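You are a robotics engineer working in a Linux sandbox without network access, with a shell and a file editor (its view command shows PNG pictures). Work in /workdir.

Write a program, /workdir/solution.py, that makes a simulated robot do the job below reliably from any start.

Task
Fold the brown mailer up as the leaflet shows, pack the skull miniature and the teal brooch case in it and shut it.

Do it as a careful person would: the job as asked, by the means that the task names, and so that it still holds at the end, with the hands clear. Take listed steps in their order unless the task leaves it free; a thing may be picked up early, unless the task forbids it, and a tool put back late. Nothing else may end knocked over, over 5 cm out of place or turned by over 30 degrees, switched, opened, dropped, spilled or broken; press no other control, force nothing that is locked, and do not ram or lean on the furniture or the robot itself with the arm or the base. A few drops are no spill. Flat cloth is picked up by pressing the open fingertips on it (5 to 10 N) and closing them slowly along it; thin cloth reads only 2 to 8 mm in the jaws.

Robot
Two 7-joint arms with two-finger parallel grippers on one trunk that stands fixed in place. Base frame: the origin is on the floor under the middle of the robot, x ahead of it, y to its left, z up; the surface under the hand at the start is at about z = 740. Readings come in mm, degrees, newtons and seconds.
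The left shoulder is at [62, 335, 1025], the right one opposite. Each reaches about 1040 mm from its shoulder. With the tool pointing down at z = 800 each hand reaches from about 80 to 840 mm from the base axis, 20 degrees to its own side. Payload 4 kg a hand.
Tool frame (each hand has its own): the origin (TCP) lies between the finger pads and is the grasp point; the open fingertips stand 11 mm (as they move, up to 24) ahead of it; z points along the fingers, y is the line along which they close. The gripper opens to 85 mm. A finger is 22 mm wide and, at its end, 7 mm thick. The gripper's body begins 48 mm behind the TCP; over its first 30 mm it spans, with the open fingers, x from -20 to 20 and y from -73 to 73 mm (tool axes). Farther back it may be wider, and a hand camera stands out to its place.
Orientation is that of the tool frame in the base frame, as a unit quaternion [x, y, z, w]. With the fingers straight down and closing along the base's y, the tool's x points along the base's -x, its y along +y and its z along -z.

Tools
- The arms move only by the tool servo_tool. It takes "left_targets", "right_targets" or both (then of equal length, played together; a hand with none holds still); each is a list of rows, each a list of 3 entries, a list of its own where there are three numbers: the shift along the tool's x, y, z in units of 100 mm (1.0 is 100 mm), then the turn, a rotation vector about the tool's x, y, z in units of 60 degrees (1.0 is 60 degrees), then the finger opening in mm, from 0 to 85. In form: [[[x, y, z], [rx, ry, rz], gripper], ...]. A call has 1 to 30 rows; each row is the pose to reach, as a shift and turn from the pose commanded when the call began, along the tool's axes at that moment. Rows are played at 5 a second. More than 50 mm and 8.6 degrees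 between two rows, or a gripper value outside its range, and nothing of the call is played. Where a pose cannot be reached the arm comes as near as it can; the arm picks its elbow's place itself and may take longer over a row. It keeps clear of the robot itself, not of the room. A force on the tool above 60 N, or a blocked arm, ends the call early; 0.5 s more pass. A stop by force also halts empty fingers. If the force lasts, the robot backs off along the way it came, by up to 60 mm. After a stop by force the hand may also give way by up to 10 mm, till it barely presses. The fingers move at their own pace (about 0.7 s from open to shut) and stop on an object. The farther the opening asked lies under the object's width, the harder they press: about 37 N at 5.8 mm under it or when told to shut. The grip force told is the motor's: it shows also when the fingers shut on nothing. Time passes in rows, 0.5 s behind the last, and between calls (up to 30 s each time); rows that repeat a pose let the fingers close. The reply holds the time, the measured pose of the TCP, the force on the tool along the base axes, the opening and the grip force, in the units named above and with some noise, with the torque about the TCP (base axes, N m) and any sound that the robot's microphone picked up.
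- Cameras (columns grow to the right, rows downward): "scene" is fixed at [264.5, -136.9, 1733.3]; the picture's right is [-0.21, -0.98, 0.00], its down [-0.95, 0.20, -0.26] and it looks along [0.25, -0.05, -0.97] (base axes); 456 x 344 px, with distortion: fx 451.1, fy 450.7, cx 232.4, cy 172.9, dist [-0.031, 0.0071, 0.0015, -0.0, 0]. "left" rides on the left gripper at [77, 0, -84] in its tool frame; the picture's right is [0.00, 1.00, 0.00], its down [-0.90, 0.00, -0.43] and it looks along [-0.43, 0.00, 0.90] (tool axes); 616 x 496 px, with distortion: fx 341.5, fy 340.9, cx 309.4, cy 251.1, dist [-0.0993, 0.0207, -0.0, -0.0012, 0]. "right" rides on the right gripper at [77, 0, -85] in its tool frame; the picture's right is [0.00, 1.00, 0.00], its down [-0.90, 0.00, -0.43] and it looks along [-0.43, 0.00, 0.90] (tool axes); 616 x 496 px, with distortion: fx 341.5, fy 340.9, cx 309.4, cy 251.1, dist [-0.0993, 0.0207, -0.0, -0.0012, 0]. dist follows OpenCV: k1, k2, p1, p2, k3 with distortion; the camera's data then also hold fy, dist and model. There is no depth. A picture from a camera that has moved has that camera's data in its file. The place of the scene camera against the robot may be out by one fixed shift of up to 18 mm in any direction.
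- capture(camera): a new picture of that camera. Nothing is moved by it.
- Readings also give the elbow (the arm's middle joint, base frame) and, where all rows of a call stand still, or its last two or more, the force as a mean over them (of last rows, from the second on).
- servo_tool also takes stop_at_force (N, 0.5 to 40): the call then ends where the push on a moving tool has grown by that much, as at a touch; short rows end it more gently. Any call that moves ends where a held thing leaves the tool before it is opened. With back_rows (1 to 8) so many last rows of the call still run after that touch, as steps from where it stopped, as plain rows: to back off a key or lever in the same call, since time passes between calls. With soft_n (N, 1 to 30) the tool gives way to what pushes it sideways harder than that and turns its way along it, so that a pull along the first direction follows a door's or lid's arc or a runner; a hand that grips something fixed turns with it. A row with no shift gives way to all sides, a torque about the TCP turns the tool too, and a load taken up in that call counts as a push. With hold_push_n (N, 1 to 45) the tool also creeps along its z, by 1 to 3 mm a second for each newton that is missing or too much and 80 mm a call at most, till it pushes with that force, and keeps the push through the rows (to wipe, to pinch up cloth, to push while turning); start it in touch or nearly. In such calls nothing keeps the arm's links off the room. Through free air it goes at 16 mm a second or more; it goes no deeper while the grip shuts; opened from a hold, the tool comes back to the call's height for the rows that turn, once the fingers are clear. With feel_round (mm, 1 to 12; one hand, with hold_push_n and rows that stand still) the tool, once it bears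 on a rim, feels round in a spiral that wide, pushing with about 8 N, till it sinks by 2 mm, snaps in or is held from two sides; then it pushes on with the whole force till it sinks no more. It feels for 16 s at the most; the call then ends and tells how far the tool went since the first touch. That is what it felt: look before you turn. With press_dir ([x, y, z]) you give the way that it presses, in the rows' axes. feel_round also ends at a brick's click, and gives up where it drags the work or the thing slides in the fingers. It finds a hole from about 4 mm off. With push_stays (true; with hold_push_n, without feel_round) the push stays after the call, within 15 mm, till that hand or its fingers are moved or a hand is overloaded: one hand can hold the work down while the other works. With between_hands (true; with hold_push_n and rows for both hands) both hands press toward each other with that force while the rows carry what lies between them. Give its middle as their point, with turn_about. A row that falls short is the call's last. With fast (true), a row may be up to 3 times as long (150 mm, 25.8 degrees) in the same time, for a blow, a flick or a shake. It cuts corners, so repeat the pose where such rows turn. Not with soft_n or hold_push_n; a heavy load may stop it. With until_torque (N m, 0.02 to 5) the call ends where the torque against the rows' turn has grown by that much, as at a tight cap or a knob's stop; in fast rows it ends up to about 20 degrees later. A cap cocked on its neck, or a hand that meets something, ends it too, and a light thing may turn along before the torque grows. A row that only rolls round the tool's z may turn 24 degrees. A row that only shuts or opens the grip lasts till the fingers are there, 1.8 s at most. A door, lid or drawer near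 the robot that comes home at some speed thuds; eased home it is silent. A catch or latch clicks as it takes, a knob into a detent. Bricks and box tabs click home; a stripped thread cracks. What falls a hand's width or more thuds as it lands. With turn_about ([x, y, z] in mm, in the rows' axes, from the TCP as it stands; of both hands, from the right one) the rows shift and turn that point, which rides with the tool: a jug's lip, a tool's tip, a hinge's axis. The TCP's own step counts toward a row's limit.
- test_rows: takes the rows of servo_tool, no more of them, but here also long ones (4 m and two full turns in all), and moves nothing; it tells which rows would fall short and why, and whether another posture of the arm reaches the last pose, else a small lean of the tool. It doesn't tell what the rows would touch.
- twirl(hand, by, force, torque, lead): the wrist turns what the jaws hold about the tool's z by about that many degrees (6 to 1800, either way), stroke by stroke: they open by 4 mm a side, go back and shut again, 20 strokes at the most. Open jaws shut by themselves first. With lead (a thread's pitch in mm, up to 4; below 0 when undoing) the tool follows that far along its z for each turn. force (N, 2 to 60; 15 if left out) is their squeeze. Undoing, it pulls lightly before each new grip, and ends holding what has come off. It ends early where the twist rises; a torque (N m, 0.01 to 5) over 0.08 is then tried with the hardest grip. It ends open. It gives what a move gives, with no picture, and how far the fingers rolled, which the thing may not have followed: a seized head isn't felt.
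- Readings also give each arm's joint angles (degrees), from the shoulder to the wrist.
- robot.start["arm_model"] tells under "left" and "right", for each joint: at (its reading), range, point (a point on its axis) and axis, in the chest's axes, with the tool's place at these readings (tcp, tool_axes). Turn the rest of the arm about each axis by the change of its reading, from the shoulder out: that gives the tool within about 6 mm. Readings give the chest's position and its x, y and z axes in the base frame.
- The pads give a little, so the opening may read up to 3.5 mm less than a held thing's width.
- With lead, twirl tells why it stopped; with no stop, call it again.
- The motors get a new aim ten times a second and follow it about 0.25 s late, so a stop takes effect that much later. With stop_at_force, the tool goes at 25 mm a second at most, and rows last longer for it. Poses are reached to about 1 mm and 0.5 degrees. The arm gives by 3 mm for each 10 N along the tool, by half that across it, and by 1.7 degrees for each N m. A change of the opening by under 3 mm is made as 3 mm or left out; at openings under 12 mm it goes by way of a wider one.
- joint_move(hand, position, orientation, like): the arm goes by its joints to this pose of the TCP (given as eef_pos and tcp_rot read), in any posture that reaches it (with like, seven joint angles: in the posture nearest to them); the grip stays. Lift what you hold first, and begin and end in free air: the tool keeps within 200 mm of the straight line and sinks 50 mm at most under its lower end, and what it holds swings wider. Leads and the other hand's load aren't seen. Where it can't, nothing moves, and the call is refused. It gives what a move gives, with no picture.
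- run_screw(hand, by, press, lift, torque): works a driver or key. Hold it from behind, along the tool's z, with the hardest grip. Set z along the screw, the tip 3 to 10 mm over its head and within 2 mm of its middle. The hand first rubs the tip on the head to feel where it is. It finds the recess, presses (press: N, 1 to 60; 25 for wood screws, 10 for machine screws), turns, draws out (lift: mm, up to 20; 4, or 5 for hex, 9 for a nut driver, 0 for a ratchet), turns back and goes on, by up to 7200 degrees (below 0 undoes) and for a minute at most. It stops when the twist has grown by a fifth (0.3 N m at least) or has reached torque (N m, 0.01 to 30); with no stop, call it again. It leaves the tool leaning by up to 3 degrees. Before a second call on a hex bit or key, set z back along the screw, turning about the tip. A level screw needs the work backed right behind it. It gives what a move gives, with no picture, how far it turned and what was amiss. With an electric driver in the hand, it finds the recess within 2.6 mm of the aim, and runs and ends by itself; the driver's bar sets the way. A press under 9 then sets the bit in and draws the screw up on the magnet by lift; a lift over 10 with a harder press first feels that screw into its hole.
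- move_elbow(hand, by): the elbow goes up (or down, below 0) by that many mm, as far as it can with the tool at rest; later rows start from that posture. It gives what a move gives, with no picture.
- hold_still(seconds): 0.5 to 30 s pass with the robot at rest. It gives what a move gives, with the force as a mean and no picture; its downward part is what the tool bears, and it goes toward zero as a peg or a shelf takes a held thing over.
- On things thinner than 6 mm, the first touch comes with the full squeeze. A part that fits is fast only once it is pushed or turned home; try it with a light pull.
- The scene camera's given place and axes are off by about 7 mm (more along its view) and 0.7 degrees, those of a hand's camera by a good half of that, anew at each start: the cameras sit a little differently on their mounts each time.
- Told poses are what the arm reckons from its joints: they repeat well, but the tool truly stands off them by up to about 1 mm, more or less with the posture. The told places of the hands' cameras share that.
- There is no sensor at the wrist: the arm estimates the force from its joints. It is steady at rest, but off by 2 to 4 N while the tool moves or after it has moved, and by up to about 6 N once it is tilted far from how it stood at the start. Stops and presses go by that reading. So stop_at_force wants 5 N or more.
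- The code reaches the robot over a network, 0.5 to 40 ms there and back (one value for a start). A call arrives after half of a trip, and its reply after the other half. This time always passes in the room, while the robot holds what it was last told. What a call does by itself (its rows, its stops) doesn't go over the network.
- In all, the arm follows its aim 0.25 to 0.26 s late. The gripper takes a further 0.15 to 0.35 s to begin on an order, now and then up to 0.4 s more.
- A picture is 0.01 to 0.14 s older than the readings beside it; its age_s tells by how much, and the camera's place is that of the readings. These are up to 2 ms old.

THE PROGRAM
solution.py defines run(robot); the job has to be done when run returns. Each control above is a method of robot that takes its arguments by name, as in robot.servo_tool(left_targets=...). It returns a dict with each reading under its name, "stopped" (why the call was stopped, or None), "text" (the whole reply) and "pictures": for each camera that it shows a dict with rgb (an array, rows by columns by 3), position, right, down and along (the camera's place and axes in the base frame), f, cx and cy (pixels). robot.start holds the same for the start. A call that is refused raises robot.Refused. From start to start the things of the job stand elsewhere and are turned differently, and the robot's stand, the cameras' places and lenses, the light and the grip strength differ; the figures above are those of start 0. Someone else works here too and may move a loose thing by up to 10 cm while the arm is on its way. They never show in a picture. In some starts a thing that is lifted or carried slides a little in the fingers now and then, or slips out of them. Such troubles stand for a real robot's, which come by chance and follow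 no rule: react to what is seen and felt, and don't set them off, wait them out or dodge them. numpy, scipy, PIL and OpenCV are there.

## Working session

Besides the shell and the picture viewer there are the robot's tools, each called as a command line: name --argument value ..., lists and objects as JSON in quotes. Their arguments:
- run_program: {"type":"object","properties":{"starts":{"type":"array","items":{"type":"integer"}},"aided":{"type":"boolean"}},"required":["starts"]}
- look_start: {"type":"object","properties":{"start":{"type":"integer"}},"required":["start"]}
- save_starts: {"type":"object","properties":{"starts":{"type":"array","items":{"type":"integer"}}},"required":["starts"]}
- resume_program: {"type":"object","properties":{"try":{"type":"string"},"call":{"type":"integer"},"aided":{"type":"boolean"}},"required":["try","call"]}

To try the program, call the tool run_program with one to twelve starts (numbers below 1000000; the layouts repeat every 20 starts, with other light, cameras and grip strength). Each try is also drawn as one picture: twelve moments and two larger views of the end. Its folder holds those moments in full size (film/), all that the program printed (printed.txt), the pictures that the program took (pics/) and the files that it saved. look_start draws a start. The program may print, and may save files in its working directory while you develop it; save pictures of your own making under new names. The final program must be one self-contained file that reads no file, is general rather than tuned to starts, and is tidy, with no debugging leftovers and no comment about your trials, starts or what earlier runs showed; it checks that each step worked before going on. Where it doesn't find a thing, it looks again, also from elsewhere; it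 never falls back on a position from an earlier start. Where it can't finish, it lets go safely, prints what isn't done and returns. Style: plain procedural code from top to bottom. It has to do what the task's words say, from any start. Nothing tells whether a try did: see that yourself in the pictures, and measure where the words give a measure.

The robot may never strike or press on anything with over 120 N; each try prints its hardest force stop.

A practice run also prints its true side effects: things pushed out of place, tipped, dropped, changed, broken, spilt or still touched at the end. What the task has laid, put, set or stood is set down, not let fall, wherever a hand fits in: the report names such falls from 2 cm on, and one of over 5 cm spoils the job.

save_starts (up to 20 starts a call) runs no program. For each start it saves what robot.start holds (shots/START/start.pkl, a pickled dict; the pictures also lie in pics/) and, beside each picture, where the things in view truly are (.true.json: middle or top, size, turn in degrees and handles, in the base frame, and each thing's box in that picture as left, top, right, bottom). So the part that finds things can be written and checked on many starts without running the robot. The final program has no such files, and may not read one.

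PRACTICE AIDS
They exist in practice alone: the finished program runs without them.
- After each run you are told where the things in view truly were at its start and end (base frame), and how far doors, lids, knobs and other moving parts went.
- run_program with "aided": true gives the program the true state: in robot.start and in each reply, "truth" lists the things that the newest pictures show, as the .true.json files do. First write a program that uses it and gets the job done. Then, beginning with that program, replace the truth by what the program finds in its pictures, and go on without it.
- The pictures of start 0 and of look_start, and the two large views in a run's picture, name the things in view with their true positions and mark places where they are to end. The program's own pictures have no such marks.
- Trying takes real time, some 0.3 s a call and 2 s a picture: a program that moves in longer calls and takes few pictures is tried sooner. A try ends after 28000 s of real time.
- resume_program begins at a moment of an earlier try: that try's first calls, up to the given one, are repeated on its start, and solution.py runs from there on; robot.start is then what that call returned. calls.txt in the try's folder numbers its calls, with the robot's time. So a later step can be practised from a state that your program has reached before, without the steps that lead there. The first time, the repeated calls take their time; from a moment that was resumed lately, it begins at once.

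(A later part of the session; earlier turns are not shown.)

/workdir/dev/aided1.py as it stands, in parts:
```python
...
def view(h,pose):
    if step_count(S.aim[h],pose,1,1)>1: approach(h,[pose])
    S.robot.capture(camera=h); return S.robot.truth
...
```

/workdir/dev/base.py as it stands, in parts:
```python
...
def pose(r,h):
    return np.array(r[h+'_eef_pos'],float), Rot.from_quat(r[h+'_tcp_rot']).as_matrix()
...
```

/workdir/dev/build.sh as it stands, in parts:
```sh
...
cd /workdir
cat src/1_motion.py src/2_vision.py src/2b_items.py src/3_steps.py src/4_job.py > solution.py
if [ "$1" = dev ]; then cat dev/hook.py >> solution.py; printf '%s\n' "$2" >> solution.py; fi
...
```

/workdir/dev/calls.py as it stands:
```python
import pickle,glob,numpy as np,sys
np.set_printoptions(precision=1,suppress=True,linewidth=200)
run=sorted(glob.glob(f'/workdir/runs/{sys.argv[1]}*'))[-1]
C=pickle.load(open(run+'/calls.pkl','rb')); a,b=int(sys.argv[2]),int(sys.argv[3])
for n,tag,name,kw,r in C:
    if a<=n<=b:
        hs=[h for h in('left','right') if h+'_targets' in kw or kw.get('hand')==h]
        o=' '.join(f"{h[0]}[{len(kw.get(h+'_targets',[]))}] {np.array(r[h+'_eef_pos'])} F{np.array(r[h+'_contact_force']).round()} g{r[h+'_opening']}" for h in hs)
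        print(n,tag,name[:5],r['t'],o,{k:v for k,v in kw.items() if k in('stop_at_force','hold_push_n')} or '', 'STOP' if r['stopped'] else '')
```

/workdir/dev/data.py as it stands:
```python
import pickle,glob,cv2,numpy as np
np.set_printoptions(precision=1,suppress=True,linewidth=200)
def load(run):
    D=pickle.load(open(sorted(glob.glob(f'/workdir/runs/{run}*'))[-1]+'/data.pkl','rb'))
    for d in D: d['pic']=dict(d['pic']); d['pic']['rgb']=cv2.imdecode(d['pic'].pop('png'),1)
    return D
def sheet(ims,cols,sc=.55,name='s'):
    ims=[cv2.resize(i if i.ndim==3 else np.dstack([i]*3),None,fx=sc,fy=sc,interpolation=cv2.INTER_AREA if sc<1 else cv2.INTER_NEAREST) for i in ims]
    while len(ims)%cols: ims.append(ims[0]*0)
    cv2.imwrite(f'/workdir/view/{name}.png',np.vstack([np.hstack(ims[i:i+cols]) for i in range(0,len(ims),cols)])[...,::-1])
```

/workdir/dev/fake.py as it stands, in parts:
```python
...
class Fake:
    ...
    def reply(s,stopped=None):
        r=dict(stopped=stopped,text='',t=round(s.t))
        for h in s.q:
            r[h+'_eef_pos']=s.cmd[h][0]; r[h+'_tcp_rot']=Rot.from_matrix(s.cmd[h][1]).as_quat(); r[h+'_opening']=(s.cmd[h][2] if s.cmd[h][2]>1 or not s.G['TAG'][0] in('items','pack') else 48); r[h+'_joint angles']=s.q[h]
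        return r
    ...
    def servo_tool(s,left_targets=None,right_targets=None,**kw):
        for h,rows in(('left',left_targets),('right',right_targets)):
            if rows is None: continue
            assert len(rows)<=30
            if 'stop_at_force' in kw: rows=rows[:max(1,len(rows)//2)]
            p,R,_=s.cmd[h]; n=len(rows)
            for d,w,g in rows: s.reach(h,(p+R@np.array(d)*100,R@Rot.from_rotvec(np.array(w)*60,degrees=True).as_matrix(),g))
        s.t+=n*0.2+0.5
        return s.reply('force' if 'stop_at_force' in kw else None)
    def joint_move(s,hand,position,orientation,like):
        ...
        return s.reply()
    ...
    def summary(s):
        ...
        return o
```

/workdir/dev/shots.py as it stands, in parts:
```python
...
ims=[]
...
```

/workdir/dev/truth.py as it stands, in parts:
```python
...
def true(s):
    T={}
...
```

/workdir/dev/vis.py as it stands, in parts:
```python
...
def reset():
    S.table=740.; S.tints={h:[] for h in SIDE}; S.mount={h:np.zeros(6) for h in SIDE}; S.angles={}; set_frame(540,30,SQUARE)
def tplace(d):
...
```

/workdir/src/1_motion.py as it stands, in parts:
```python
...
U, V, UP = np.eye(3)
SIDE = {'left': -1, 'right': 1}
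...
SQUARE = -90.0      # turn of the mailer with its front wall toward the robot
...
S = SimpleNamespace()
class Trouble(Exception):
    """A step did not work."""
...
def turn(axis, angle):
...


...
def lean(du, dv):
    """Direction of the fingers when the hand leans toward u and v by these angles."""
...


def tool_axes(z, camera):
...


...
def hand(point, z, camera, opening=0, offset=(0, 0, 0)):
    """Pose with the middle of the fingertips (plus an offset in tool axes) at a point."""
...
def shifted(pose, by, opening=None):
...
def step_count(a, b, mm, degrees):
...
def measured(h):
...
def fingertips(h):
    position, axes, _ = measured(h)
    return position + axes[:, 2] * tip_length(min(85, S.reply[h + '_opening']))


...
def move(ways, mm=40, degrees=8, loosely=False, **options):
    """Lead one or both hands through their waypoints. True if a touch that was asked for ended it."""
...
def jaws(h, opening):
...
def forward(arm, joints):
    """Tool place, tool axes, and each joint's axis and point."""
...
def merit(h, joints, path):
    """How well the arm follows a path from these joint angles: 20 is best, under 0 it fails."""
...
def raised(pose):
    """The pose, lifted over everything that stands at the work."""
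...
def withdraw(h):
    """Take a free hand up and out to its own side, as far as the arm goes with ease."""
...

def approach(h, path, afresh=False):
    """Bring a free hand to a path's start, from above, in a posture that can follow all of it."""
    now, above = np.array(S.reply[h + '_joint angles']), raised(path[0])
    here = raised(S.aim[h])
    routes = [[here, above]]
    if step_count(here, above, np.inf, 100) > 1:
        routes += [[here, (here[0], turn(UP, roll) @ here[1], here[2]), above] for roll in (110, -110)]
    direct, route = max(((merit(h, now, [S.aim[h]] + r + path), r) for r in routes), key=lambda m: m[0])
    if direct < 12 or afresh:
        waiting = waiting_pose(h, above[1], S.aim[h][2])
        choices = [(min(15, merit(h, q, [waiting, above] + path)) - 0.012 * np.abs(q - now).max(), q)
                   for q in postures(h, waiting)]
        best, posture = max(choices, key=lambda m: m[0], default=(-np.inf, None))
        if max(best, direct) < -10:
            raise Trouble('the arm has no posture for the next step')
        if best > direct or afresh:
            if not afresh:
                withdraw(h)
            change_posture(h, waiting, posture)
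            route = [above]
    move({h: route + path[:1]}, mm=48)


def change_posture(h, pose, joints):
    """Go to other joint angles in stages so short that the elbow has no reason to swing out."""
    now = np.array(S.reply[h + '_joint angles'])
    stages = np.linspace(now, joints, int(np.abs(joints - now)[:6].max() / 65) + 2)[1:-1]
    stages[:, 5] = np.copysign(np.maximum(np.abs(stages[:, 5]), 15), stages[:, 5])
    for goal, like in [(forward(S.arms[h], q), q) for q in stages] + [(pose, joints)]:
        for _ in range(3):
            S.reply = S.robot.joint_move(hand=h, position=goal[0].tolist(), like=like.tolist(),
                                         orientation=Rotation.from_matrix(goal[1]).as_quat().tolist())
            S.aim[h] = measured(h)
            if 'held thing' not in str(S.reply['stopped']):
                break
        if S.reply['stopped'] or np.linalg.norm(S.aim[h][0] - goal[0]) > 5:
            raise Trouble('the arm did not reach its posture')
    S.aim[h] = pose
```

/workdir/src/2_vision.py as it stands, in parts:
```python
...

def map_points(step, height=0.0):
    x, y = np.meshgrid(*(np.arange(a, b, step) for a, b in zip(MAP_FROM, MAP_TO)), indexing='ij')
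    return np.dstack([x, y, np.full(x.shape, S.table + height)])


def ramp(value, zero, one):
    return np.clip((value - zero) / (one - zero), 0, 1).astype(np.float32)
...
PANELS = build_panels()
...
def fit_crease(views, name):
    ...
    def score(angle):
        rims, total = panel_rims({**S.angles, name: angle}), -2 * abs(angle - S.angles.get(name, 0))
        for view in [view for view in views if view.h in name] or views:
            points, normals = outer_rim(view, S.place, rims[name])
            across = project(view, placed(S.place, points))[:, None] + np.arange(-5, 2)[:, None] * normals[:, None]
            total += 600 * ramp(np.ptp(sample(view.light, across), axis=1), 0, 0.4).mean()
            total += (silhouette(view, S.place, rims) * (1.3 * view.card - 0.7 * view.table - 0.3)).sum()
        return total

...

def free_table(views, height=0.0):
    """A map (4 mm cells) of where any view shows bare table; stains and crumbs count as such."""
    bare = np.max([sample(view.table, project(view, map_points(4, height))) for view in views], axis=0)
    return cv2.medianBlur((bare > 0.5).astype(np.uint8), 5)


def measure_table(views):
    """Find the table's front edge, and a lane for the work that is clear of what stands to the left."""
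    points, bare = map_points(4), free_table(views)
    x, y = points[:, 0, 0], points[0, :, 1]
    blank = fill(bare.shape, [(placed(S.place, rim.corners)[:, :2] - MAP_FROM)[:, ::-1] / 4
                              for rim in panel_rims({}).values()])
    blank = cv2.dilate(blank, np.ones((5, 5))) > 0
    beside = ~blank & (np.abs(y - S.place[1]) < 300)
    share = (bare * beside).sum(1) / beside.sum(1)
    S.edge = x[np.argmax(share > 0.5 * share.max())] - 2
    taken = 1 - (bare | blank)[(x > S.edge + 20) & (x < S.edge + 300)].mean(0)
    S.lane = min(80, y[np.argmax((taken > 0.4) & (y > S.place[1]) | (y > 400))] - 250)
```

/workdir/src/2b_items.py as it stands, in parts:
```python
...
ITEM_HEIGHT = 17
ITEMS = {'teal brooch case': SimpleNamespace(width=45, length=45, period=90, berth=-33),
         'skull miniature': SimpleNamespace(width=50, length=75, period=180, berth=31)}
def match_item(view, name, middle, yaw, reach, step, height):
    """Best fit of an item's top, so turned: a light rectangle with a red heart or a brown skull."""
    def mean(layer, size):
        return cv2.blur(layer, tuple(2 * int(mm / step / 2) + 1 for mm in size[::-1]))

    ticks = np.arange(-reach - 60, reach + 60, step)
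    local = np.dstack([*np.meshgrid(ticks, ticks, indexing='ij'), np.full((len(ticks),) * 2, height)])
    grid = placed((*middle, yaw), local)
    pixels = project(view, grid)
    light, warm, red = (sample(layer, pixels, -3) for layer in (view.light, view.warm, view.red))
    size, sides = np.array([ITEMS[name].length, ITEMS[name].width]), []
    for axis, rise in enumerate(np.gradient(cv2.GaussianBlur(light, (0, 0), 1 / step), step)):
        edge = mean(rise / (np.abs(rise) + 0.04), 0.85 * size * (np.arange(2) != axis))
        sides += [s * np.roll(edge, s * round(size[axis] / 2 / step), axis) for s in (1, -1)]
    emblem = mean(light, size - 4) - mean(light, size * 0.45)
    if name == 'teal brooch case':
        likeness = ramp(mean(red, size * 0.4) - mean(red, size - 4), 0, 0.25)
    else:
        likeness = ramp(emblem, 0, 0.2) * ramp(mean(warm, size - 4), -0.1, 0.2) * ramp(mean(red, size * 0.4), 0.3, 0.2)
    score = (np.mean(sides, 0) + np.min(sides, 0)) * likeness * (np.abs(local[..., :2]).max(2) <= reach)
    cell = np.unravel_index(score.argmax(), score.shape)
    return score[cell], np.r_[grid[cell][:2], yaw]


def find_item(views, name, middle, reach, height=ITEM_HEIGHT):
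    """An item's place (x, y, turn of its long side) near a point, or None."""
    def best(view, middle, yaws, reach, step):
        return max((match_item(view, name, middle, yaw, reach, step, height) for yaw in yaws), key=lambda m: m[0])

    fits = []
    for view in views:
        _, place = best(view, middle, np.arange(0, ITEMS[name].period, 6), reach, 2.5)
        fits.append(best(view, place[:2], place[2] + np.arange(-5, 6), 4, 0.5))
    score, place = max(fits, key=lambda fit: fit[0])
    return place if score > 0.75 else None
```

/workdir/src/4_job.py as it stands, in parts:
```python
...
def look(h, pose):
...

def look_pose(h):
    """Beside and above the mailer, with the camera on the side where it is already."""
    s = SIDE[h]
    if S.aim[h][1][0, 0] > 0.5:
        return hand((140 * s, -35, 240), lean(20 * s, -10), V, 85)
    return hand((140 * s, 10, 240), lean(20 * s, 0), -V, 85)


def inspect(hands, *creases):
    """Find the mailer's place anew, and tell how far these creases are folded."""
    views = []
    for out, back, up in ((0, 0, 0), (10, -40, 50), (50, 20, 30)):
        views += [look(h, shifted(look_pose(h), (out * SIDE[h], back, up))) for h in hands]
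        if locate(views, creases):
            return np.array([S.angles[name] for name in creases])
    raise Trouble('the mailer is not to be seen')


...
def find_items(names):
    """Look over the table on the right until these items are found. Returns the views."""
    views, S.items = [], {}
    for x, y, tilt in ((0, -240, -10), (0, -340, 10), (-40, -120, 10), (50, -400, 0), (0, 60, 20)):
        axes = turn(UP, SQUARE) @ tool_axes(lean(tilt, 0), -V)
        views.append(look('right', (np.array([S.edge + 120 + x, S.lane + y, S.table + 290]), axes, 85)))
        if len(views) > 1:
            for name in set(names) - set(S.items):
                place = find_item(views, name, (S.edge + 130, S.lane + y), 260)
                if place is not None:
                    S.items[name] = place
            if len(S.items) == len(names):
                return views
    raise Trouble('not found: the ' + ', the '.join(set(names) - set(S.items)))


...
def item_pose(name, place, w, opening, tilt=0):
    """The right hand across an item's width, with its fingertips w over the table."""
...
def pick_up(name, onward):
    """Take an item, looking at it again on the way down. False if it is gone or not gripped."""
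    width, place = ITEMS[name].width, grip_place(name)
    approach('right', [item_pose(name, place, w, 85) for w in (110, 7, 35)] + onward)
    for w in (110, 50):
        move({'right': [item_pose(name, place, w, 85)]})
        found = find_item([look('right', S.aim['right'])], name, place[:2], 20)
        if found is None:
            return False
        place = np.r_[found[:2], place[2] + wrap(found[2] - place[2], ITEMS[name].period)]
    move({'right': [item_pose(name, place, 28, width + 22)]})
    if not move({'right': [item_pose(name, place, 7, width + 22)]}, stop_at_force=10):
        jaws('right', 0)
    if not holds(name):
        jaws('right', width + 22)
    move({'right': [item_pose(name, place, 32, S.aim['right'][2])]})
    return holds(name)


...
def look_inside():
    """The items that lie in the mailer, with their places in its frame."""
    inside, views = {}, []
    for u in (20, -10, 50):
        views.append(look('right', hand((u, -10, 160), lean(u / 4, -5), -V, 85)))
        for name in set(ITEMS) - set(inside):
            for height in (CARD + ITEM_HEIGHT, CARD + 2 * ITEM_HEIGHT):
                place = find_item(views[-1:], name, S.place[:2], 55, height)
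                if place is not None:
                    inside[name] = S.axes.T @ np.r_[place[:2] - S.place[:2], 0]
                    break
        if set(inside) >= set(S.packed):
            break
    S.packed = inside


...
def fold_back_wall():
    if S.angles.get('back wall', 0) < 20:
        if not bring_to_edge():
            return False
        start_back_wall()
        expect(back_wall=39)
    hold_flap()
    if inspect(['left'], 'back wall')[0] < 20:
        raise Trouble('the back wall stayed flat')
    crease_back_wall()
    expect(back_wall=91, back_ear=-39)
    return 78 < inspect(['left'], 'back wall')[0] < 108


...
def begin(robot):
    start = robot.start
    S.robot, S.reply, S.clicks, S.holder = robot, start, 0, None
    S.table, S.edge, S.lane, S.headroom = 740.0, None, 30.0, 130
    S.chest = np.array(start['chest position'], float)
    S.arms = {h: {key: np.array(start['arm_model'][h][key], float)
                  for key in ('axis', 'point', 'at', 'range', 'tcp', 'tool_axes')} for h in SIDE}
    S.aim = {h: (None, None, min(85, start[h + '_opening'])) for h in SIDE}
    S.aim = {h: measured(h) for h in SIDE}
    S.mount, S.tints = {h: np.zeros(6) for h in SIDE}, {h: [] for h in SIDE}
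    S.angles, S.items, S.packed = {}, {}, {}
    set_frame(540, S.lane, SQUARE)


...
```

```bash
cd /workdir; for s in 0 5; do echo "#### $s"; head -42 runs/049_start$s/log.txt | cut -c1-170; done; for s in 1 2 7 ; do echo "#### $s"; head -9 runs/049_start$s/log.txt| cut -c1-170; done; for s in 3 4 8 10 11; do sed -n 2p runs/049_start$s/log.txt; done
```

```text
#### 0
== find the mailer call 0 t 0.0 clock 0
    [529.8 -15.7 -71.9] [0.8 1.3 0.1] [2063] edge 418.0 lane 18.0
== make room for the mailer call 23 t 34.8 clock 59
      31 skull 260 1.31 1.12 [ 589.6 -280.2  169. ] [0.6 0.8 1. ]
      31 teal  260 1.37 1.48 [ 494.1 -377.2   33. ] [2.1 0.8 0. ]
      34 skull 20 1.15 [ 590.1 -280.3  168. ] [1.1 0.7 0. ]
      36 skull 20 0.92 [ 589.7 -279.8  170. ] [0.7 1.2 2. ]
      picked 41 False 74.8
  REFUSED joint_move it found no way there; nothing moved
  ! 47 ['heard: thud']
    52 [529.8 -15.2 -72.1] [ 0.8  1.8 -0.1] [214, 214] 
      62 skull 260 0.70 1.34 [ 612.7 -136.    56. ] [2.7 2.  0. ]
      62 teal  260 1.37 1.48 [ 494.5 -376.9   33. ] [2.5 1.1 0. ]
      65 skull 20 1.20 [ 612.6 -137.8   55. ] [ 2.6  0.2 -1. ]
      67 skull 20 0.61 None ([610.0, -138.0, 752.0], -34.0)
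      picked 67 False 85.3
      79 skull 260 0.46 1.34 [ 612.6 -135.3   56. ] [2.6 2.7 0. ]
      79 teal  260 1.37 1.49 [ 494.1 -377.2   33. ] [2.1 0.8 0. ]
      82 skull 20 1.26 [ 612.9 -137.4   55. ] [ 2.9  0.6 -1. ]
      84 skull 20 0.60 None ([610.0, -138.0, 752.0], -34.0)
      picked 84 False 85.3
      96 skull 260 0.45 1.29 [ 612.5 -134.6   56. ] [2.5 3.4 0. ]
      96 teal  260 1.37 1.48 [ 494.5 -376.9   33. ] [2.5 1.1 0. ]
      99 skull 20 1.33 [ 612.6 -137.8   56. ] [2.6 0.2 0. ]
      101 skull 20 0.60 None ([610.0, -138.0, 752.0], -34.0)
      picked 101 False 85.3
      113 skull 260 0.51 1.34 [ 612.6 -135.3   56. ] [2.6 2.7 0. ]
      113 teal  260 1.36 1.49 [ 494.5 -376.9   33. ] [2.5 1.1 0. ]
      116 skull 20 1.22 [ 612.6 -137.8   56. ] [2.6 0.2 0. ]
      118 skull 20 0.60 None ([610.0, -138.0, 752.0], -34.0)
      picked 118 False 85.3
      130 skull 260 0.46 1.33 [ 613.  -135.6   56. ] [3.  2.4 0. ]
      130 teal  260 1.37 1.48 [ 494.5 -376.9   33. ] [2.5 1.1 0. ]
      133 skull 20 1.20 [ 612.6 -137.8   55. ] [ 2.6  0.2 -1. ]
      135 skull 20 0.61 None ([610.0, -138.0, 752.0], -34.0)
      picked 135 False 85.3
      147 skull 260 0.42 1.35 [ 612.3 -135.7   56. ] [2.3 2.3 0. ]
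      147 teal  260 1.36 1.48 [ 494.3 -376.5   33. ] [2.3 1.5 0. ]
      150 skull 20 1.31 [ 612.8 -137.4   56. ] [2.8 0.6 0. ]
      152 skull 20 0.63 None ([610.0, -138.0, 752.0], -34.0)
      picked 152 False 85.3
      164 skull 260 0.44 1.23 [ 612.9 -134.9   57. ] [2.9 3.1 1. ]
#### 5
== find the mailer call 0 t 0.0 clock 0
    [528.1  42.1 -56.9] [1.1 0.1 0.1] [1852] edge 418.0 lane 66.0
== make room for the mailer call 25 t 41.3 clock 73
      33 teal  260 1.48 0.83 [ 479.7 -191.3   63. ] [0.7 0.7 0. ]
      33 skull 260 1.34 1.33 [ 567.6 -223.6  164. ] [-0.4  0.4  0. ]
      36 teal  20 1.38 [ 478.6 -192.4   63. ] [-0.4 -0.4  0. ]
      38 teal  20 1.11 [ 478.3 -192.9   63. ] [-0.7 -0.9  0. ]
      picked 42 True 44.7
      50 teal  260 1.43 1.49 [ 489.  -307.5    0. ] [0.  0.5 0. ]
      50 skull 260 1.31 1.06 [ 567.  -223.4  164. ] [-1.   0.6  0. ]
      53 skull 20 1.27 [ 567.7 -224.6  164. ] [-0.3 -0.6  0. ]
      55 skull 20 0.68 None ([568.0, -224.0, 748.0], -106.0)
      picked 55 False 85.3
      59 teal  260 1.43 1.46 [ 489.1 -307.5   89. ] [ 0.1  0.5 -1. ]
      59 skull 260 1.32 1.07 [ 566.9 -223.9  164. ] [-1.1  0.1  0. ]
      62 skull 20 1.23 [ 567.2 -224.5  164. ] [-0.8 -0.5  0. ]
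      64 skull 20 0.87 [ 567.8 -224.1  166. ] [-0.2 -0.1  2. ]
      picked 69 False 75.2
      73 teal  260 1.37 1.54 [ 486.5 -310.6    1. ] [-0.5  1.4  0. ]
      73 skull 260 0.40 0.44 None ([515.0, -267.0, 757.0], 80.0)
      75 skull 260 0.40 0.38 0.42 None ([515.0, -267.0, 757.0], 80.0)
      77 skull 260 0.40 0.46 0.43 0.51 None ([515.0, -267.0, 757.0], 80.0)
      79 skull 260 0.34 0.38 0.40 0.21 0.52 None ([515.0, -267.0, 757.0], 80.0)
  TROUBLE 79 not found: the skull miniature
    87 [527.7  42.3 -57. ] [0.7 0.3 0. ] [217, 217] 
      91 teal  260 1.35 1.54 [ 486.5 -311.1    1. ] [-0.5  0.9  0. ]
      91 skull 260 0.40 0.38 None ([515.0, -267.0, 757.0], 80.0)
      93 skull 260 0.37 0.32 0.41 None ([515.0, -267.0, 757.0], 80.0)
      95 skull 260 0.40 0.45 0.49 0.55 None ([515.0, -267.0, 757.0], 80.0)
      97 skull 260 0.37 0.32 0.31 0.19 0.54 None ([515.0, -267.0, 757.0], 80.0)
  TROUBLE 97 not found: the skull miniature
    105 [527.8  42.1 -56.9] [0.8 0.1 0.1] [216, 216] 
end t 164.1 clock 281
#### 1
== find the mailer call 0 t 0.0 clock 0
    [623.8  -5.9 -90.4] [-0.2  0.1 -0.4] [2112] edge 418.0 lane 18.0
== make room for the mailer call 23 t 35.6 clock 63
      31 skull 260 1.36 1.26 [ 574.9 -274.8   54. ] [-0.1  1.2  0. ]
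      31 teal  260 1.36 1.50 [ 536.9 -386.8   75. ] [-0.1  1.2  0. ]
      34 skull 20 1.47 [ 574.6 -275.2   54. ] [-0.4  0.8  0. ]
      36 skull 20 0.49 None ([575.0, -276.0, 748.0], 144.0)
      picked 36 False 85.1
      48 skull 260 1.36 1.28 [ 575.3 -275.1   54. ] [0.3 0.9 0. ]
#### 2
== find the mailer call 0 t 0.0 clock 0
    [531.  124.3 -93.5] [ 1.  -1.7 -0.5] [1988] edge 418.0 lane 80
== make room for the mailer call 23 t 34.5 clock 60
      33 skull 260 1.30 0.48 [ 478.9 -167.3    3. ] [ 0.9 -0.3 -1. ]
      33 teal  260 1.48 1.38 [ 534.6 -251.9   40. ] [-0.4  0.1  0. ]
      36 skull 20 1.33 [ 478.8 -166.3    4. ] [0.8 0.7 0. ]
      38 skull 20 0.67 None ([478.0, -167.0, 748.0], -86.0)
      picked 38 False 85.2
      50 skull 260 1.30 0.51 [ 479.  -166.9    3. ] [ 1.   0.1 -1. ]
#### 7
== find the mailer call 0 t 0.0 clock 0
    [596.9  98.6 -93.8] [-0.1 -0.4  0.2] [2134] edge 414.0 lane 80
== make room for the mailer call 23 t 35.2 clock 64
      33 skull 260 1.39 1.41 [ 570.6 -260.8   53. ] [-0.4  0.2  0. ]
      33 teal  260 1.33 1.31 [ 553.4 -164.4   33. ] [0.4 0.6 0. ]
      36 teal  20 1.30 [ 552.3 -165.3   34. ] [-0.7 -0.3  1. ]
      38 teal  20 0.59 None ([553.0, -165.0, 748.0], 123.0)
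      picked 38 False 85.3
      50 skull 260 1.38 1.41 [ 570.6 -260.8   53. ] [-0.4  0.2  0. ]
    [565.6  19.5 -81.1] [ 0.6  0.5 -0.1] [2081] edge 406.0 lane 18.0
    [513.8  47.7 -98.3] [-0.2  0.7 -0.3] [1772] edge 414.0 lane 70.0
    [520.1  53.4 -72.5] [ 1.1  0.4 -0.5] [1943] edge 414.0 lane 70.0
    [625.  102.1 -50.7] [ 0.   0.1 -0.7] [1918] edge 418.0 lane 66.0
    [ 533.6   81.2 -111.4] [-0.4 -0.8  0.6] [1840] edge 414.0 lane 66.0
```

```bash
cd /workdir; cat > dev/t1.py <<'E'
from vis import *
ims=[]
for s,ns in ((0,(31,34,36,67)),(1,(34,36)),(2,(33,38)),(7,(36,38)),(5,(55,73))):
    for d in load(f'049_start{s}'):
        if d['n'] in ns: im=d['pic']['rgb'].copy(); cv2.putText(im,f"{s} {d['n']}",(3,24),0,.9,(0,255,255),2); ims.append(im)
sheet(ims,4,.6)
for d in load('049_start3')[:10]: print(d['h'],np.array(d['pic']['position']),np.array(d['pic']['along']))
E
python dev/t1.py; python dev/calls.py 049_start1 23 52;  python dev/calls.py 049_start0 40 47
```

```text
left [ 569.3   31.4 1099.2] [-0. -0. -1.]
left [ 659.5  117.8 1038.2] [-0.4 -0.2 -0.9]
left [ 550.4  -46.6 1055.3] [-0.   0.4 -0.9]
left [463.8  91.1 985.3] [ 0.4 -0.  -0.9]
left [ 483.8  173.9 1070.7] [ 0.4 -0.3 -0.8]
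right [ 569.1   29.6 1098.7] [-0. -0. -1.]
right [ 658.5  -56.4 1038.9] [-0.4  0.2 -0.9]
right [ 551.   107.  1055.7] [-0.  -0.4 -0.9]
right [463.3 -30.3 985.3] [ 0.4 -0.  -0.9]
right [ 483.4 -112.9 1069.8] [ 0.4  0.3 -0.8]
24 find the mailer servo 40.2 r[5] [560.2 -83.9 990.5] F[-0. -2.  0.] g85.2  
26 make room for the mailer servo 43.6 r[6] [ 533.9 -173.8 1030.5] F[-0.  0.  1.] g85.2  
28 make room for the mailer servo 45.3 r[4] [ 449.9 -277.8  994.3] F[ 0.  3. -1.] g85.2  
29 make room for the mailer joint 48.6 r[0] [ 707.5 -265.6 1115.8] F[-3. -2. -1.] g85.2  
30 make room for the mailer joint 51.9 r[0] [ 672.9  -80.  1121.9] F[-1. -3.  1.] g85.2  
31 make room for the mailer joint 55.2 r[0] [ 449.6 -170.1  995.3] F[-1. -1.  1.] g85.2  
32 make room for the mailer servo 56.5 r[4] [ 534.7 -274.3 1030. ] F[-2. -1. -0.] g85.2  
34 make room for the mailer servo 59.7 r[7] [ 552.2 -139.9  871.8] F[-1.  0.  1.] g85.2  
35 make room for the mailer servo 60.4 r[1] [ 552.2 -139.9  871.8] F[-1.  0.  1.] g85.2  
37 make room for the mailer servo 61.5 r[2] [ 554.  -139.4  810.9] F[-0. -0.  1.] g85.2  
39 make room for the mailer servo 62.9 r[1] [ 552.6 -139.5  789.5] F[-1. -0.  1.] g67.3  
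40 make room for the mailer servo 64.4 r[1] [ 553.  -139.   768.6] F[-2.  1.  1.] g67.3 {'stop_at_force': 10} 
41 make room for the mailer servo 66.4 r[2] [ 552.8 -138.7  768.7] F[-1.  1.  1.] g45.0  
42 make room for the mailer servo 67.2 r[1] [ 553.2 -138.9  794. ] F[-1. -0.  0.] g45.0  
43 make room for the mailer servo 69.0 r[6] [ 580.8 -316.5  775.2] F[-1.  0.  1.] g45.0  
44 make room for the mailer servo 70.1 r[3] [ 580.6 -316.4  768.7] F[-1.  0.  2.] g45.0 {'stop_at_force': 12} 
45 make room for the mailer servo 71.4 r[2] [ 580.7 -316.4  768.7] F[-1.  0.  1.] g66.7  
46 make room for the mailer servo 72.3 r[2] [ 575.3 -316.5  798.2] F[-0.  1. -0.] g66.7  
47 make room for the mailer servo 74.3 r[6] [ 503.9 -224.6  995.1] F[-2. -1.  1.] g66.7  
48 make room for the mailer joint 77.6 r[0] [ 688.2 -101.  1099.8] F[-2. -2.  0.] g66.7  
49 make room for the mailer joint 80.8 r[0] [ 711.4 -267.2 1098.6] F[-2. -1.  1.] g66.7  
50 make room for the mailer joint 83.9 r[0] [ 449.9 -278.2  994.6] F[ 2. -0.  0.] g66.7  
51 make room for the mailer servo 85.2 r[4] [ 533.6 -173.5 1029.8] F[-2. -1. -0.] g85.2  
40 make room for the mailer servo 62.7 r[2] [ 589.1 -283.7  772.3] F[ 0.  1. -0.] g74.8  
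41 make room for the mailer servo 63.4 r[1] [ 588.  -283.5  792.9] F[ 0.  2. -1.] g74.8  
42 make room for the mailer servo 66.0 r[6] [ 460.  -218.5  994.8] F[-0.  0. -1.] g74.8  
43 make room for the mailer joint 69.9 r[0] [ 679.6 -134.6 1118.6] F[-0.  2. -4.] g74.8  
44 make room for the mailer servo 70.8 l[2] [ 477.5  196.7 1009.1] F[-1.  0. -0.] g85.3  
45 make room for the mailer servo 71.9 l[3] [ 477.4  218.  1065.5] F[-1.  0.  0.] g85.3  
46 make room for the mailer servo 73.2 l[3] [ 449.6  201.9 1009.2] F[0. 1. 1.] g85.3  
47 make room for the mailer servo 74.5 r[2] [ 679.3 -135.  1118.2] F[ 1.  3. -3.] g85.3  
```

View /workdir/view/s.png

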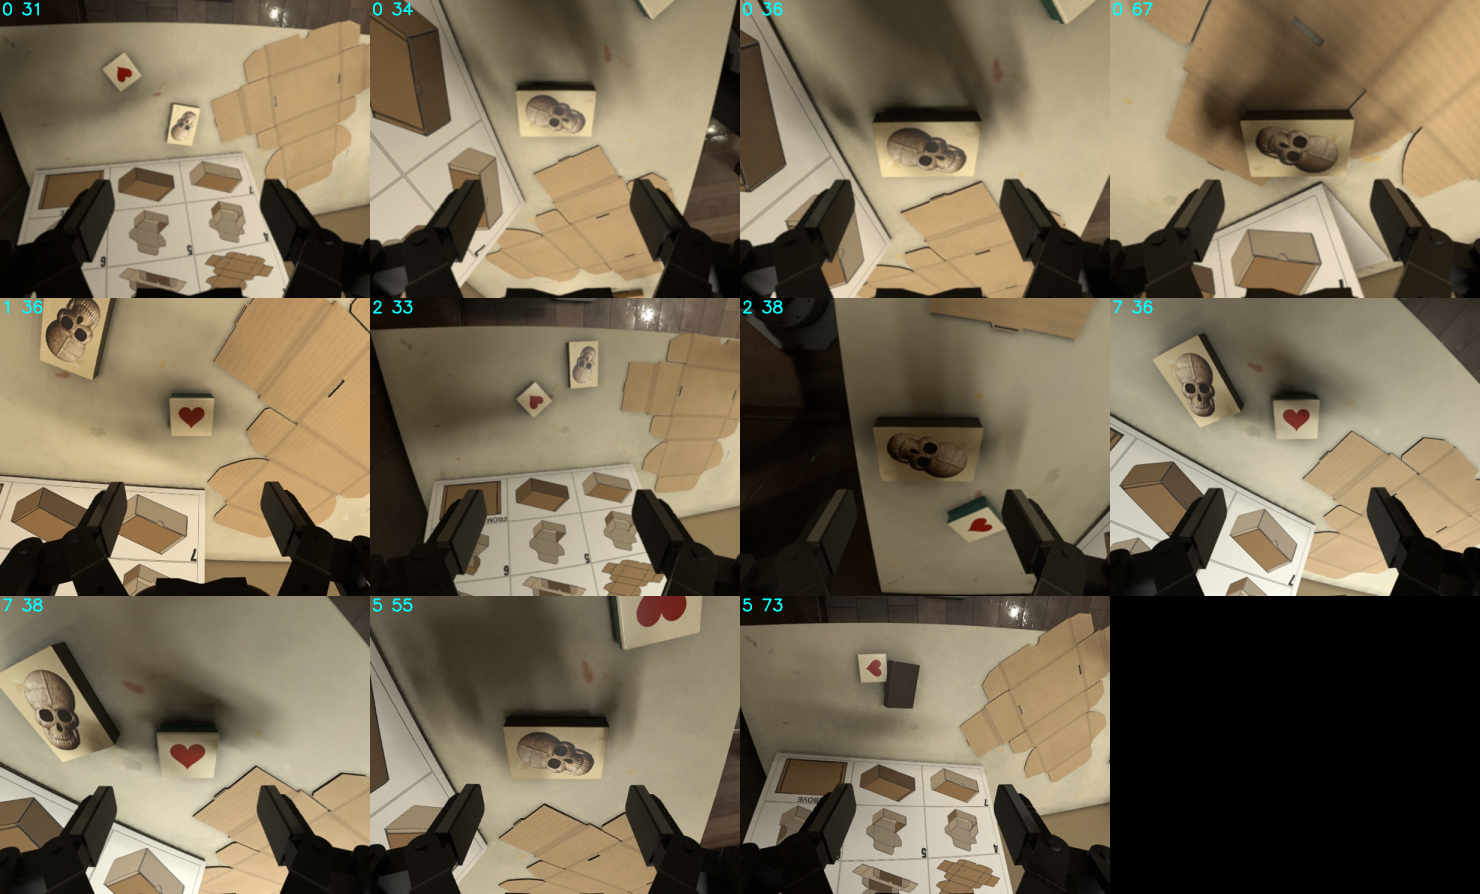

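```bash
cd /workdir; sed -i "s|sorted(glob.glob(f'/workdir/runs/{run}\*'))\[-1\]|f'/workdir/runs/{run}'|" dev/data.py; sed -i "s|run=sorted(glob.glob(f'/workdir/runs/{sys.argv\[1\]}\*'))\[-1\]|run=f'/workdir/runs/{sys.argv[1]}'|" dev/calls.py dev/shots.py
python - <<'E'
import pickle,numpy as np
np.set_printoptions(precision=0,suppress=True,linewidth=200)
for s,(a,b) in ((11,(22,58)),(0,(22,47))):
  for n,tag,name,kw,r in pickle.load(open(f'/workdir/runs/049_start{s}/calls.pkl','rb')):
    if a<=n<=b and ('right_targets' in kw or name=='joint_move') and r['right_eef_pos'][2]>850: print(s,n,name[:5],np.array(r['right_eef_pos']),np.array(r['right_joint angles']),np.array(r['right_elbow']))
st=pickle.load(open('/workdir/shots/0/start.pkl','rb')); print(np.array(st['arm_model']['right']['range']).T)
E
```

```text
11 22 servo [540. -30. 901.] [ 21.  43. -21.  72.  15.  67. 137.] [ 330. -232. 1332.]
11 24 servo [560. -84. 990.] [ -3.  36. -33.  76.   0.  64. 157.] [ 303. -349. 1368.]
11 26 servo [ 534. -174. 1030.] [ 11.  32. -23.  70.  20.  86. 146.] [ 275. -295. 1385.]
11 28 servo [ 450. -278.  994.] [ -3.  18. -24.  98.  18.  70. 154.] [ 187. -342. 1426.]
11 29 joint [ 708. -266. 1116.] [ 10.  18.  -7.  98.  66.  25. 102.] [ 187. -313. 1426.]
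11 30 joint [ 673.  -80. 1122.] [ 24.  17.  12.  98. 113. -20.  50.] [ 178. -283. 1426.]
11 31 joint [ 450. -170.  995.] [ 38.  17.  30.  99. 159. -66.  -1.] [ 163. -257. 1426.]
11 32 servo [ 535. -274. 1030.] [ 21.  25.  33.  81. 156. -80.  14.] [ 233. -270. 1404.]
11 34 servo [ 552. -140.  872.] [ 42.  36.  30.  97. 158. -44.   5.] [ 248. -170. 1365.]
11 35 servo [ 552. -140.  872.] [ 42.  36.  30.  97. 157. -43.   5.] [ 248. -170. 1366.]
11 47 servo [ 504. -225.  995.] [ 43.  18.  36.  99. 169. -57.  -3.] [ 161. -246. 1424.]
11 48 joint [ 688. -101. 1100.] [ 22.  19.   9.  98. 122. -15.  46.] [ 192. -283. 1422.]
11 49 joint [ 711. -267. 1099.] [  4.  20. -16.  98.  72.  29.  96.] [ 206. -327. 1420.]
11 50 joint [ 450. -278.  995.] [-17.  22. -45.  97.  26.  73. 145.] [ 205. -383. 1416.]
11 51 servo [ 534. -174. 1030.] [  2.  36. -42.  69.  30.  90. 139.] [ 302. -329. 1369.]
11 53 servo [ 449. -278.  995.] [-18.  22. -45.  97.  25.  73. 145.] [ 204. -383. 1417.]
11 54 joint [ 710. -245. 1098.] [  1.  20. -20.  98.  70.  27.  97.] [ 205. -334. 1420.]
11 55 joint [ 670.  -69. 1106.] [ 20.  19.   6.  98. 114. -20.  49.] [ 189. -288. 1423.]
11 56 joint [ 450. -170.  995.] [ 37.  17.  29.  99. 160. -66.  -1.] [ 164. -260. 1426.]
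11 57 servo [ 534. -275. 1030.] [ 22.  25.  33.  81. 156. -80.  14.] [ 233. -269. 1404.]
0 22 servo [560. -84. 991.] [-13.  43. -56.  76.  19.  66. 143.] [ 334. -402. 1336.]
0 24 servo [ 538. -222. 1031.] [ -6.  35. -46.  72.  33.  89. 142.] [ 294. -364. 1373.]
0 26 servo [ 449. -325.  995.] [-28.  22. -50.  99.  28.  72. 150.] [ 191. -409. 1417.]
0 27 joint [ 707. -312. 1094.] [ -9.  20. -24. 100.  72.  26. 102.] [ 198. -357. 1421.]
0 28 joint [ 680. -137. 1100.] [ 12.  18.   3. 100. 117. -20.  53.] [ 188. -310. 1425.]
0 29 joint [ 449. -218.  995.] [ 31.  15.  28. 101. 161. -66.   5.] [ 161. -277. 1430.]
0 30 servo [ 538. -322. 1030.] [ 14.  26.  31.  80. 157. -81.  19.] [ 243. -291. 1402.]
0 32 servo [ 589. -284.  871.] [  6.  38.  12.  87. 159. -56.  94.] [ 321. -306. 1354.]
0 33 servo [ 589. -284.  871.] [  6.  38.  12.  87. 159. -56.  94.] [ 321. -307. 1354.]
0 42 servo [ 460. -218.  995.] [ 19.  15.  14. 100. 165. -64.  80.] [ 167. -299. 1431.]
0 43 joint [ 680. -135. 1119.] [  6.  17.  -4.  99. 119. -20. 104.] [ 182. -323. 1428.]
0 47 servo [ 679. -135. 1118.] [  6.  17.  -4. 100. 118. -19. 104.] [ 181. -324. 1428.]
[[-175. -126. -175.    2. -175. -117. -175.]
 [ 175.  126.  175.  145.  175.  117.  175.]]
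```

```bash
cd /workdir; python - <<'E'
p='src/2b_items.py'; s=open(p).read()
s=s.replace("np.array([ITEMS[name].length, ITEMS[name].width])","np.array([ITEMS[name].width, ITEMS[name].length])")
s=s.replace("def find_item(views, name, middle, reach, height=ITEM_HEIGHT):","def find_item(views, name, middle, reach, least=0.75, height=ITEM_HEIGHT):")
s=s.replace("score > 0.75","score > least").replace("(x, y, turn of its long side)","(x, y, turn of its short side)")
open(p,'w').write(s)

p='src/2_vision.py'; s=open(p).read()
s=s.replace("""    points, bare = map_points(4), free_table(views)
    x, y""","""    points, bare = map_points(4), free_table([view for view in views if view.position[0] > 520])
    x, y""")
s=s.replace("def free_table(views, height=0.0):","def free_table(views):").replace("map_points(4, height)","map_points(4)").replace("def map_points(step, height=0.0):","def map_points(step):").replace("S.table + height)])\n\n\ndef ramp","S.table)])\n\n\ndef ramp")
open(p,'w').write(s)

p='src/1_motion.py'; s=open(p).read()
a=s.index("    for goal, like in [(forward(")
s=s[:a]+"""    for goal, like in [(forward(S.arms[h], q), q) for q in stages] + [(pose, joints)]:
        for _ in range(3):
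            try:
                S.reply = S.robot.joint_move(hand=h, position=goal[0].tolist(), like=like.tolist(),
                                             orientation=Rotation.from_matrix(goal[1]).as_quat().tolist())
            except S.robot.Refused:
                continue
            S.aim[h] = measured(h)
            if 'held thing' not in str(S.reply['stopped']):
                break
        if S.reply['stopped']:
            break
    if step_count(S.aim[h], pose, 5, 3) > 1:
        raise Trouble('the arm did not reach its posture')
    S.aim[h] = pose
"""
s=s.replace('''def approach(h, path, afresh=False):''','''def easiest(h, poses):
    """The first of these poses that the arm reaches with ease as it stands, else the least hard."""
    joints = np.array(S.reply[h + '_joint angles'])
    return max(poses, key=lambda pose: min(13, merit(h, joints, [S.aim[h], raised(S.aim[h]), raised(pose), pose])))


def approach(h, path):''')
s=s.replace("if direct < 12 or afresh:","if direct < 12:").replace("""        if best > direct or afresh:
            if not afresh:
                withdraw(h)
""","""        if best > direct + 2:
            withdraw(h)
""")
open(p,'w').write(s)

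p='src/4_job.py'; s=open(p).read()
a=s.index("    for x, y, tilt in ((0, -240"); b=s.index("        if len(views) > 1:")
s=s[:a]+"""    for x, y in ((0, -230), (10, -350), (-40, -120), (50, -420), (0, 60)):
        poses = [(np.array([S.edge + 120 + x, S.lane + y - 3 * tilt, S.table + 290]),
                  turn(UP, SQUARE + roll) @ tool_axes(lean(tilt, 0), -V), 85)
                 for roll in (0, 25, -25, 50, -50) for tilt in (-12, 12)]
        views.append(look('right', easiest('right', poses)))
"""+s[b:]
s=s.replace("""    for w in (110, 50):
        move({'right': [item_pose(name, place, w, 85)]})
        found = find_item([look('right', S.aim['right'])], name, place[:2], 20)
""","""    for w, least in ((110, 0.5), (50, 0.3)):
        move({'right': [item_pose(name, place, w, 85)]})
        found = find_item([look('right', S.aim['right'])], name, place[:2], 20, least)
""")
s=s.replace("""        jaws('right', width + 22)
    move""","""        jaws('right', 85)
    move""")
s=s.replace("S.place[:2], 55, height)","S.place[:2], 55, 0.6, height)")
open(p,'w').write(s)
E
cat > dev/dry.py <<'E'
import sys,os,time; sys.path.insert(0,'/workdir/dev')
from fake import *; from truth import true
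from types import SimpleNamespace
np.set_printoptions(precision=0,suppress=True)
YP=[305,305,405,305,355,305,255,405,355,405,355,355,355,305,255,355,255,355,355,355]
src=''.join(open(f'/workdir/src/{f}').read() for f in sorted(os.listdir('/workdir/src')) if f.endswith('.py'))
for st in map(int,sys.argv[1:]):
    G={}; exec(src,G); F=Fake(G,st); S=G['S']; G['TAG']=['']; T=true(st); m=T['brown mailer']
    I={k:np.array([*T[k]['centre'][:2],T[k]['yaw']]) for k in G['ITEMS']}
    def measure_table(v): S.edge=418; S.lane=min(80,YP[st%20]-288)
    def find_item(v,k,mid,reach,*a): return I[k] if np.abs(I[k][:2]-mid).max()<reach else None
    _sd=G['set_down']
    def set_down(k,pose,gap): _sd(k,pose,gap); I[k]=np.r_[pose[0][:2],-90]
    def parking_spot(k,v):
        o=[I[j] for j in I if j!=k][0]
        return np.array([*max([(x,S.lane-y) for x in(490,585) for y in(350,440)],key=lambda p:min(115,np.hypot(p[0]-o[0],p[1]-o[1]))+0.1*p[1]),-90])
    _at=G['attempt']
    def attempt(step,a,tries):
        ok=_at(step,a,tries); print(''.join(w[0] for w in step.__name__.split('_'))+''.join(x[0] for x in a),F.summary(),end=' | '); return ok
    G.update(analyse=lambda h,p:None,locate=lambda v,c:True,search=lambda *a:np.array([*m['centre'][:2],m['yaw']]),fit_outline=lambda v,p,*a,**k:(p,999),
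      measure_table=measure_table,find_item=find_item,set_down=set_down,parking_spot=parking_spot,holds=lambda k:S.aim['right'][2]==0,attempt=attempt)
    t=time.time(); print('\n##',st,end=' '); G['run'](F); print('t',round(F.t),'cpu',round(time.time()-t))
E
python - <<'E'
p='/workdir/dev/fake.py'; s=open(p).read()
s=s.replace("if 'stop_at_force' in kw: rows=rows[:max(1,len(rows)//2)]","stop=kw.get('stop_at_force')==6\n            if stop: rows=rows[:max(1,len(rows)//2)]").replace("'force' if 'stop_at_force' in kw else None","'force' if stop else None")
open(p,'w').write(s)
E
(python dev/dry.py 0 2 6 12 >/tmp/a.txt & python dev/dry.py 1 5 10 11 >/tmp/b.txt; wait); cat /tmp/a.txt /tmp/b.txt | sed -E 's/ z[0-9]+ x[0-9]+ y[-0-9.]+//g; s/ wall [0-9]+//g'
```

```text
## 0 < l:5(j7) r:32(j7) J | < r:18(j7) Jr | fbw l:3(j7) r:16(j4) Jllrrrl | ffw l:24(j4) r:10(j7) Jrrrr | dfe l:26(j7) r:10(j7) Jrrr | tel l:15(j4) Jlll | ter l:21(j5) r:12(j6) Jlll | sbw r:13(j6) J | lsr l:35(j4) r:24(j5) J | lsl l:17(j6) r:20(j5) J | pt r:14(j5) J | ps r:16(j5) J | 
## 1 < l:5(j7) r:27(j7) J | < r:13(j5) Jrrr | fbw l:5(j7) r:16(j5) Jrrrr | ffw l:4(j7) r:10(j7) Jrrrrlll | dfe l:34(j5) r:10(j7) Jrrr | tel l:13(j4) J | ter l:14(j5) r:12(j6) J | sbw r:13(j6) J | lsr l:25(j5) r:24(j5) J | lsl l:13(j5) r:20(j5) J | pt r:15(j5) J | ps r:13(j5) J | Traceback (most recent call last):
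  File "/workdir/dev/dry.py", line 22, in <module>
    t=time.time(); print('\n##',st,end=' '); G['run'](F); print('t',round(F.t),'cpu',round(time.time()-t))
                                             ~~~~~~~~^^^
  File "<string>", line 1300, in run
  File "/workdir/dev/dry.py", line 19, in attempt
    ok=_at(step,a,tries); print(''.join(w[0] for w in step.__name__.split('_'))+''.join(x[0] for x in a),F.summary(),end=' | '); return ok
  File "<string>", line 1256, in attempt
  File "<string>", line 1223, in bend_lid_flaps
  File "<string>", line 979, in inspect
KeyError: 'lid'
Traceback (most recent call last):
  File "/workdir/dev/dry.py", line 22, in <module>
    t=time.time(); print('\n##',st,end=' '); G['run'](F); print('t',round(F.t),'cpu',round(time.time()-t))
                                             ~~~~~~~~^^^
  File "<string>", line 1300, in run
  File "/workdir/dev/dry.py", line 19, in attempt
    ok=_at(step,a,tries); print(''.join(w[0] for w in step.__name__.split('_'))+''.join(x[0] for x in a),F.summary(),end=' | '); return ok
  File "<string>", line 1256, in attempt
  File "<string>", line 1223, in bend_lid_flaps
  File "<string>", line 979, in inspect
KeyError: 'lid'
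```

```bash
cd /workdir; python - <<'E'
p='src/4_job.py'; s=open(p).read()
s=s.replace("S.angles, S.items, S.packed = {}, {}, {}","S.angles, S.items, S.packed = dict.fromkeys(PANELS, 0), {}, {}")
s=s.replace("S.angles.get('back wall', 0)","S.angles['back wall']")
a=s.index("def look_pose(h):"); b=s.index("def inspect(")
s=s[:a]+'''def look_pose(h, shift):
    """Beside and above the mailer, with the camera about where it is already."""
    s = SIDE[h]
    v, tilt, camera = (-35, -10, V) if S.aim[h][1][0, 0] > 0.5 else (10, 0, -V)
    point = np.array([140 * s, v, 240]) + np.multiply(shift, (s, 1, 1))
    return easiest(h, [hand(point, lean(20 * s, tilt), turn(UP, roll) @ camera, 85) for roll in (0, 20, -20)])


'''+s[b:]
s=s.replace("""    for out, back, up in ((0, 0, 0), (10, -40, 50), (50, 20, 30)):
        views += [look(h, shifted(look_pose(h), (out * SIDE[h], back, up))) for h in hands]""","""    for shift in ((0, 0, 0), (10, -40, 50), (50, 20, 30)):
        views += [look(h, look_pose(h, shift)) for h in hands]""")
open(p,'w').write(s)
p='src/2_vision.py'; s=open(p).read()
s=s.replace("S.angles.get(name, 0))\n        for view","S.angles[name])\n        for view")
open(p,'w').write(s)
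p='dev/vis.py'; s=open(p).read()
s=s.replace("S.angles={};","S.angles=dict.fromkeys(PANELS,0);")
open(p,'w').write(s)
E
(python dev/dry.py 0 2 6 12 >/tmp/a.txt & python dev/dry.py 1 5 10 11 >/tmp/b.txt; wait); cat /tmp/a.txt /tmp/b.txt | sed -E 's/ z[0-9]+ x[0-9]+ y[-0-9.]+//g; s/ wall [0-9]+//g'
```

```text
## 0 < l:5(j7) r:32(j7) J | < r:18(j7) Jr | fbw l:3(j7) r:16(j4) Jllrrrl | ffw l:24(j4) r:16(j4) Jrrrr | dfe l:26(j7) r:35(j4) J | tel l:15(j4) Jlll | ter l:21(j5) r:14(j4) Jlllrrr | sbw r:16(j6) J | lsr l:35(j4) r:19(j5) J | lsl l:17(j6) r:17(j5) J | pt r:13(j5) J | ps r:14(j5) J | blf l:19(j5) r:16(j6) Jrll | s l:19(j5) r:14(j6) Jlll | The mailer is folded, packed and shut.
t 551 cpu 8

## 2 < l:16(j7) r:25(j7) J | < r:7(j7) Jrr | fbw l:16(j6) r:14(j7) Jrrr | ffw l:20(j4) r:25(j5) Jrrr | dfe l:27(j7) r:42(j4) J | tel l:13(j6) Jlll | ter l:16(j5) r:17(j4) Jlrrr | sbw r:21(j6) J | lsr l:32(j4) r:20(j5) J | lsl l:15(j5) r:17(j5) J | pt r:14(j5) J | ps r:14(j5) J | blf l:15(j6) r:20(j6) Jrl | s l:17(j5) r:19(j6) Jlll | The mailer is folded, packed and shut.
t 528 cpu 8

## 6 < l:6(j7) r:32(j7) J | < r:14(j5) Jrrr | fbw l:6(j7) r:-37(j7) Jrrrrrl | ffw l:21(j6) r:0(j5) Jrrrr | dfe l:43(j6) r:15(j5) Jr | tel l:16(j4) Jlll | ter l:22(j5) r:13(j4) Jlll | sbw r:13(j6) J | lsr l:39(j4) r:17(j5) J | lsl l:22(j5) r:16(j5) J | pt r:17(j5) J | ps r:14(j5) J | blf l:17(j6) r:19(j5) Jrl | s l:16(j7) r:19(j5) Jlll | The mailer is folded, packed and shut.
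t 549 cpu 8

## 12 < l:16(j7) r:22(j7) J | < r:15(j5) Jrrr | fbw l:13(j6) r:17(j5) Jrrrr | ffw l:22(j4) r:25(j4) Jrrr | dfe l:27(j7) r:42(j4) J | tel l:14(j4) Jlll | ter l:16(j5) r:16(j4) Jlrrr | sbw r:20(j6) J | lsr l:32(j4) r:20(j5) J | lsl l:15(j5) r:17(j5) J | pt r:9(j5) J | ps r:14(j5) J | blf l:16(j6) r:19(j6) Jrl | s l:18(j5) r:18(j6) Jlll | The mailer is folded, packed and shut.
t 573 cpu 9

## 1 < l:5(j7) r:27(j7) J | < r:13(j5) Jrrr | fbw l:5(j7) r:16(j5) Jrrrr | ffw l:21(j7) r:16(j4) Jrrrr | dfe l:21(j7) r:35(j4) J | tel l:15(j4) Jlll | ter l:21(j5) r:14(j4) Jlllrrr | sbw r:16(j6) J | lsr l:35(j4) r:19(j5) J | lsl l:17(j6) r:17(j5) J | pt r:13(j5) J | ps r:13(j5) J | blf l:19(j5) r:16(j6) Jrll | s l:19(j5) r:14(j6) Jlll | The mailer is folded, packed and shut.
t 545 cpu 8

## 5 < l:11(j7) r:18(j7) Jrr | < r:15(j7) Jrrr | fbw l:11(j7) r:17(j4) Jrrrr | ffw l:16(j7) r:16(j4) Jrrrr | dfe l:15(j7) r:35(j4) J | tel l:8(j7) Jlll | ter l:21(j5) r:14(j4) Jlllrrr | sbw r:16(j6) J | lsr l:35(j4) r:19(j5) J | lsl l:17(j6) r:17(j5) J | pt r:13(j5) J | ps r:14(j5) J | blf l:19(j5) r:16(j6) Jrll | s l:19(j5) r:14(j6) Jlll | The mailer is folded, packed and shut.
t 579 cpu 9

## 10 < l:21(j7) r:30(j7) J | < r:16(j5) Jrrr | fbw l:16(j6) r:16(j5) Jrrrr | ffw l:14(j7) r:25(j4) Jrrr | dfe l:14(j7) r:41(j4) J | tel l:6(j7) Jlll | ter l:16(j5) r:16(j4) Jlrrr | sbw r:20(j6) J | lsr l:32(j4) r:20(j5) J | lsl l:15(j5) r:17(j5) J | pt r:12(j5) J | ps r:14(j5) J | blf l:16(j6) r:19(j6) Jrl | s l:18(j5) r:18(j6) Jlll | The mailer is folded, packed and shut.
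t 555 cpu 9

## 11 < l:26(j7) r:18(j7) Jrr | < r:11(j5) Jrrr | fbw l:16(j6) r:8(j5) Jrrrrrr | ffw l:21(j4) r:25(j4) Jrrr | dfe l:23(j7) r:41(j4) J | tel l:14(j4) Jlll | ter l:16(j5) r:16(j4) Jlrrr | sbw r:20(j6) J | lsr l:32(j4) r:20(j5) J | lsl l:15(j5) r:17(j5) J | pt r:13(j5) J | ps r:14(j5) J | blf l:16(j6) r:19(j6) Jrl | s l:18(j5) r:18(j6) Jlll | The mailer is folded, packed and shut.
t 560 cpu 8
```

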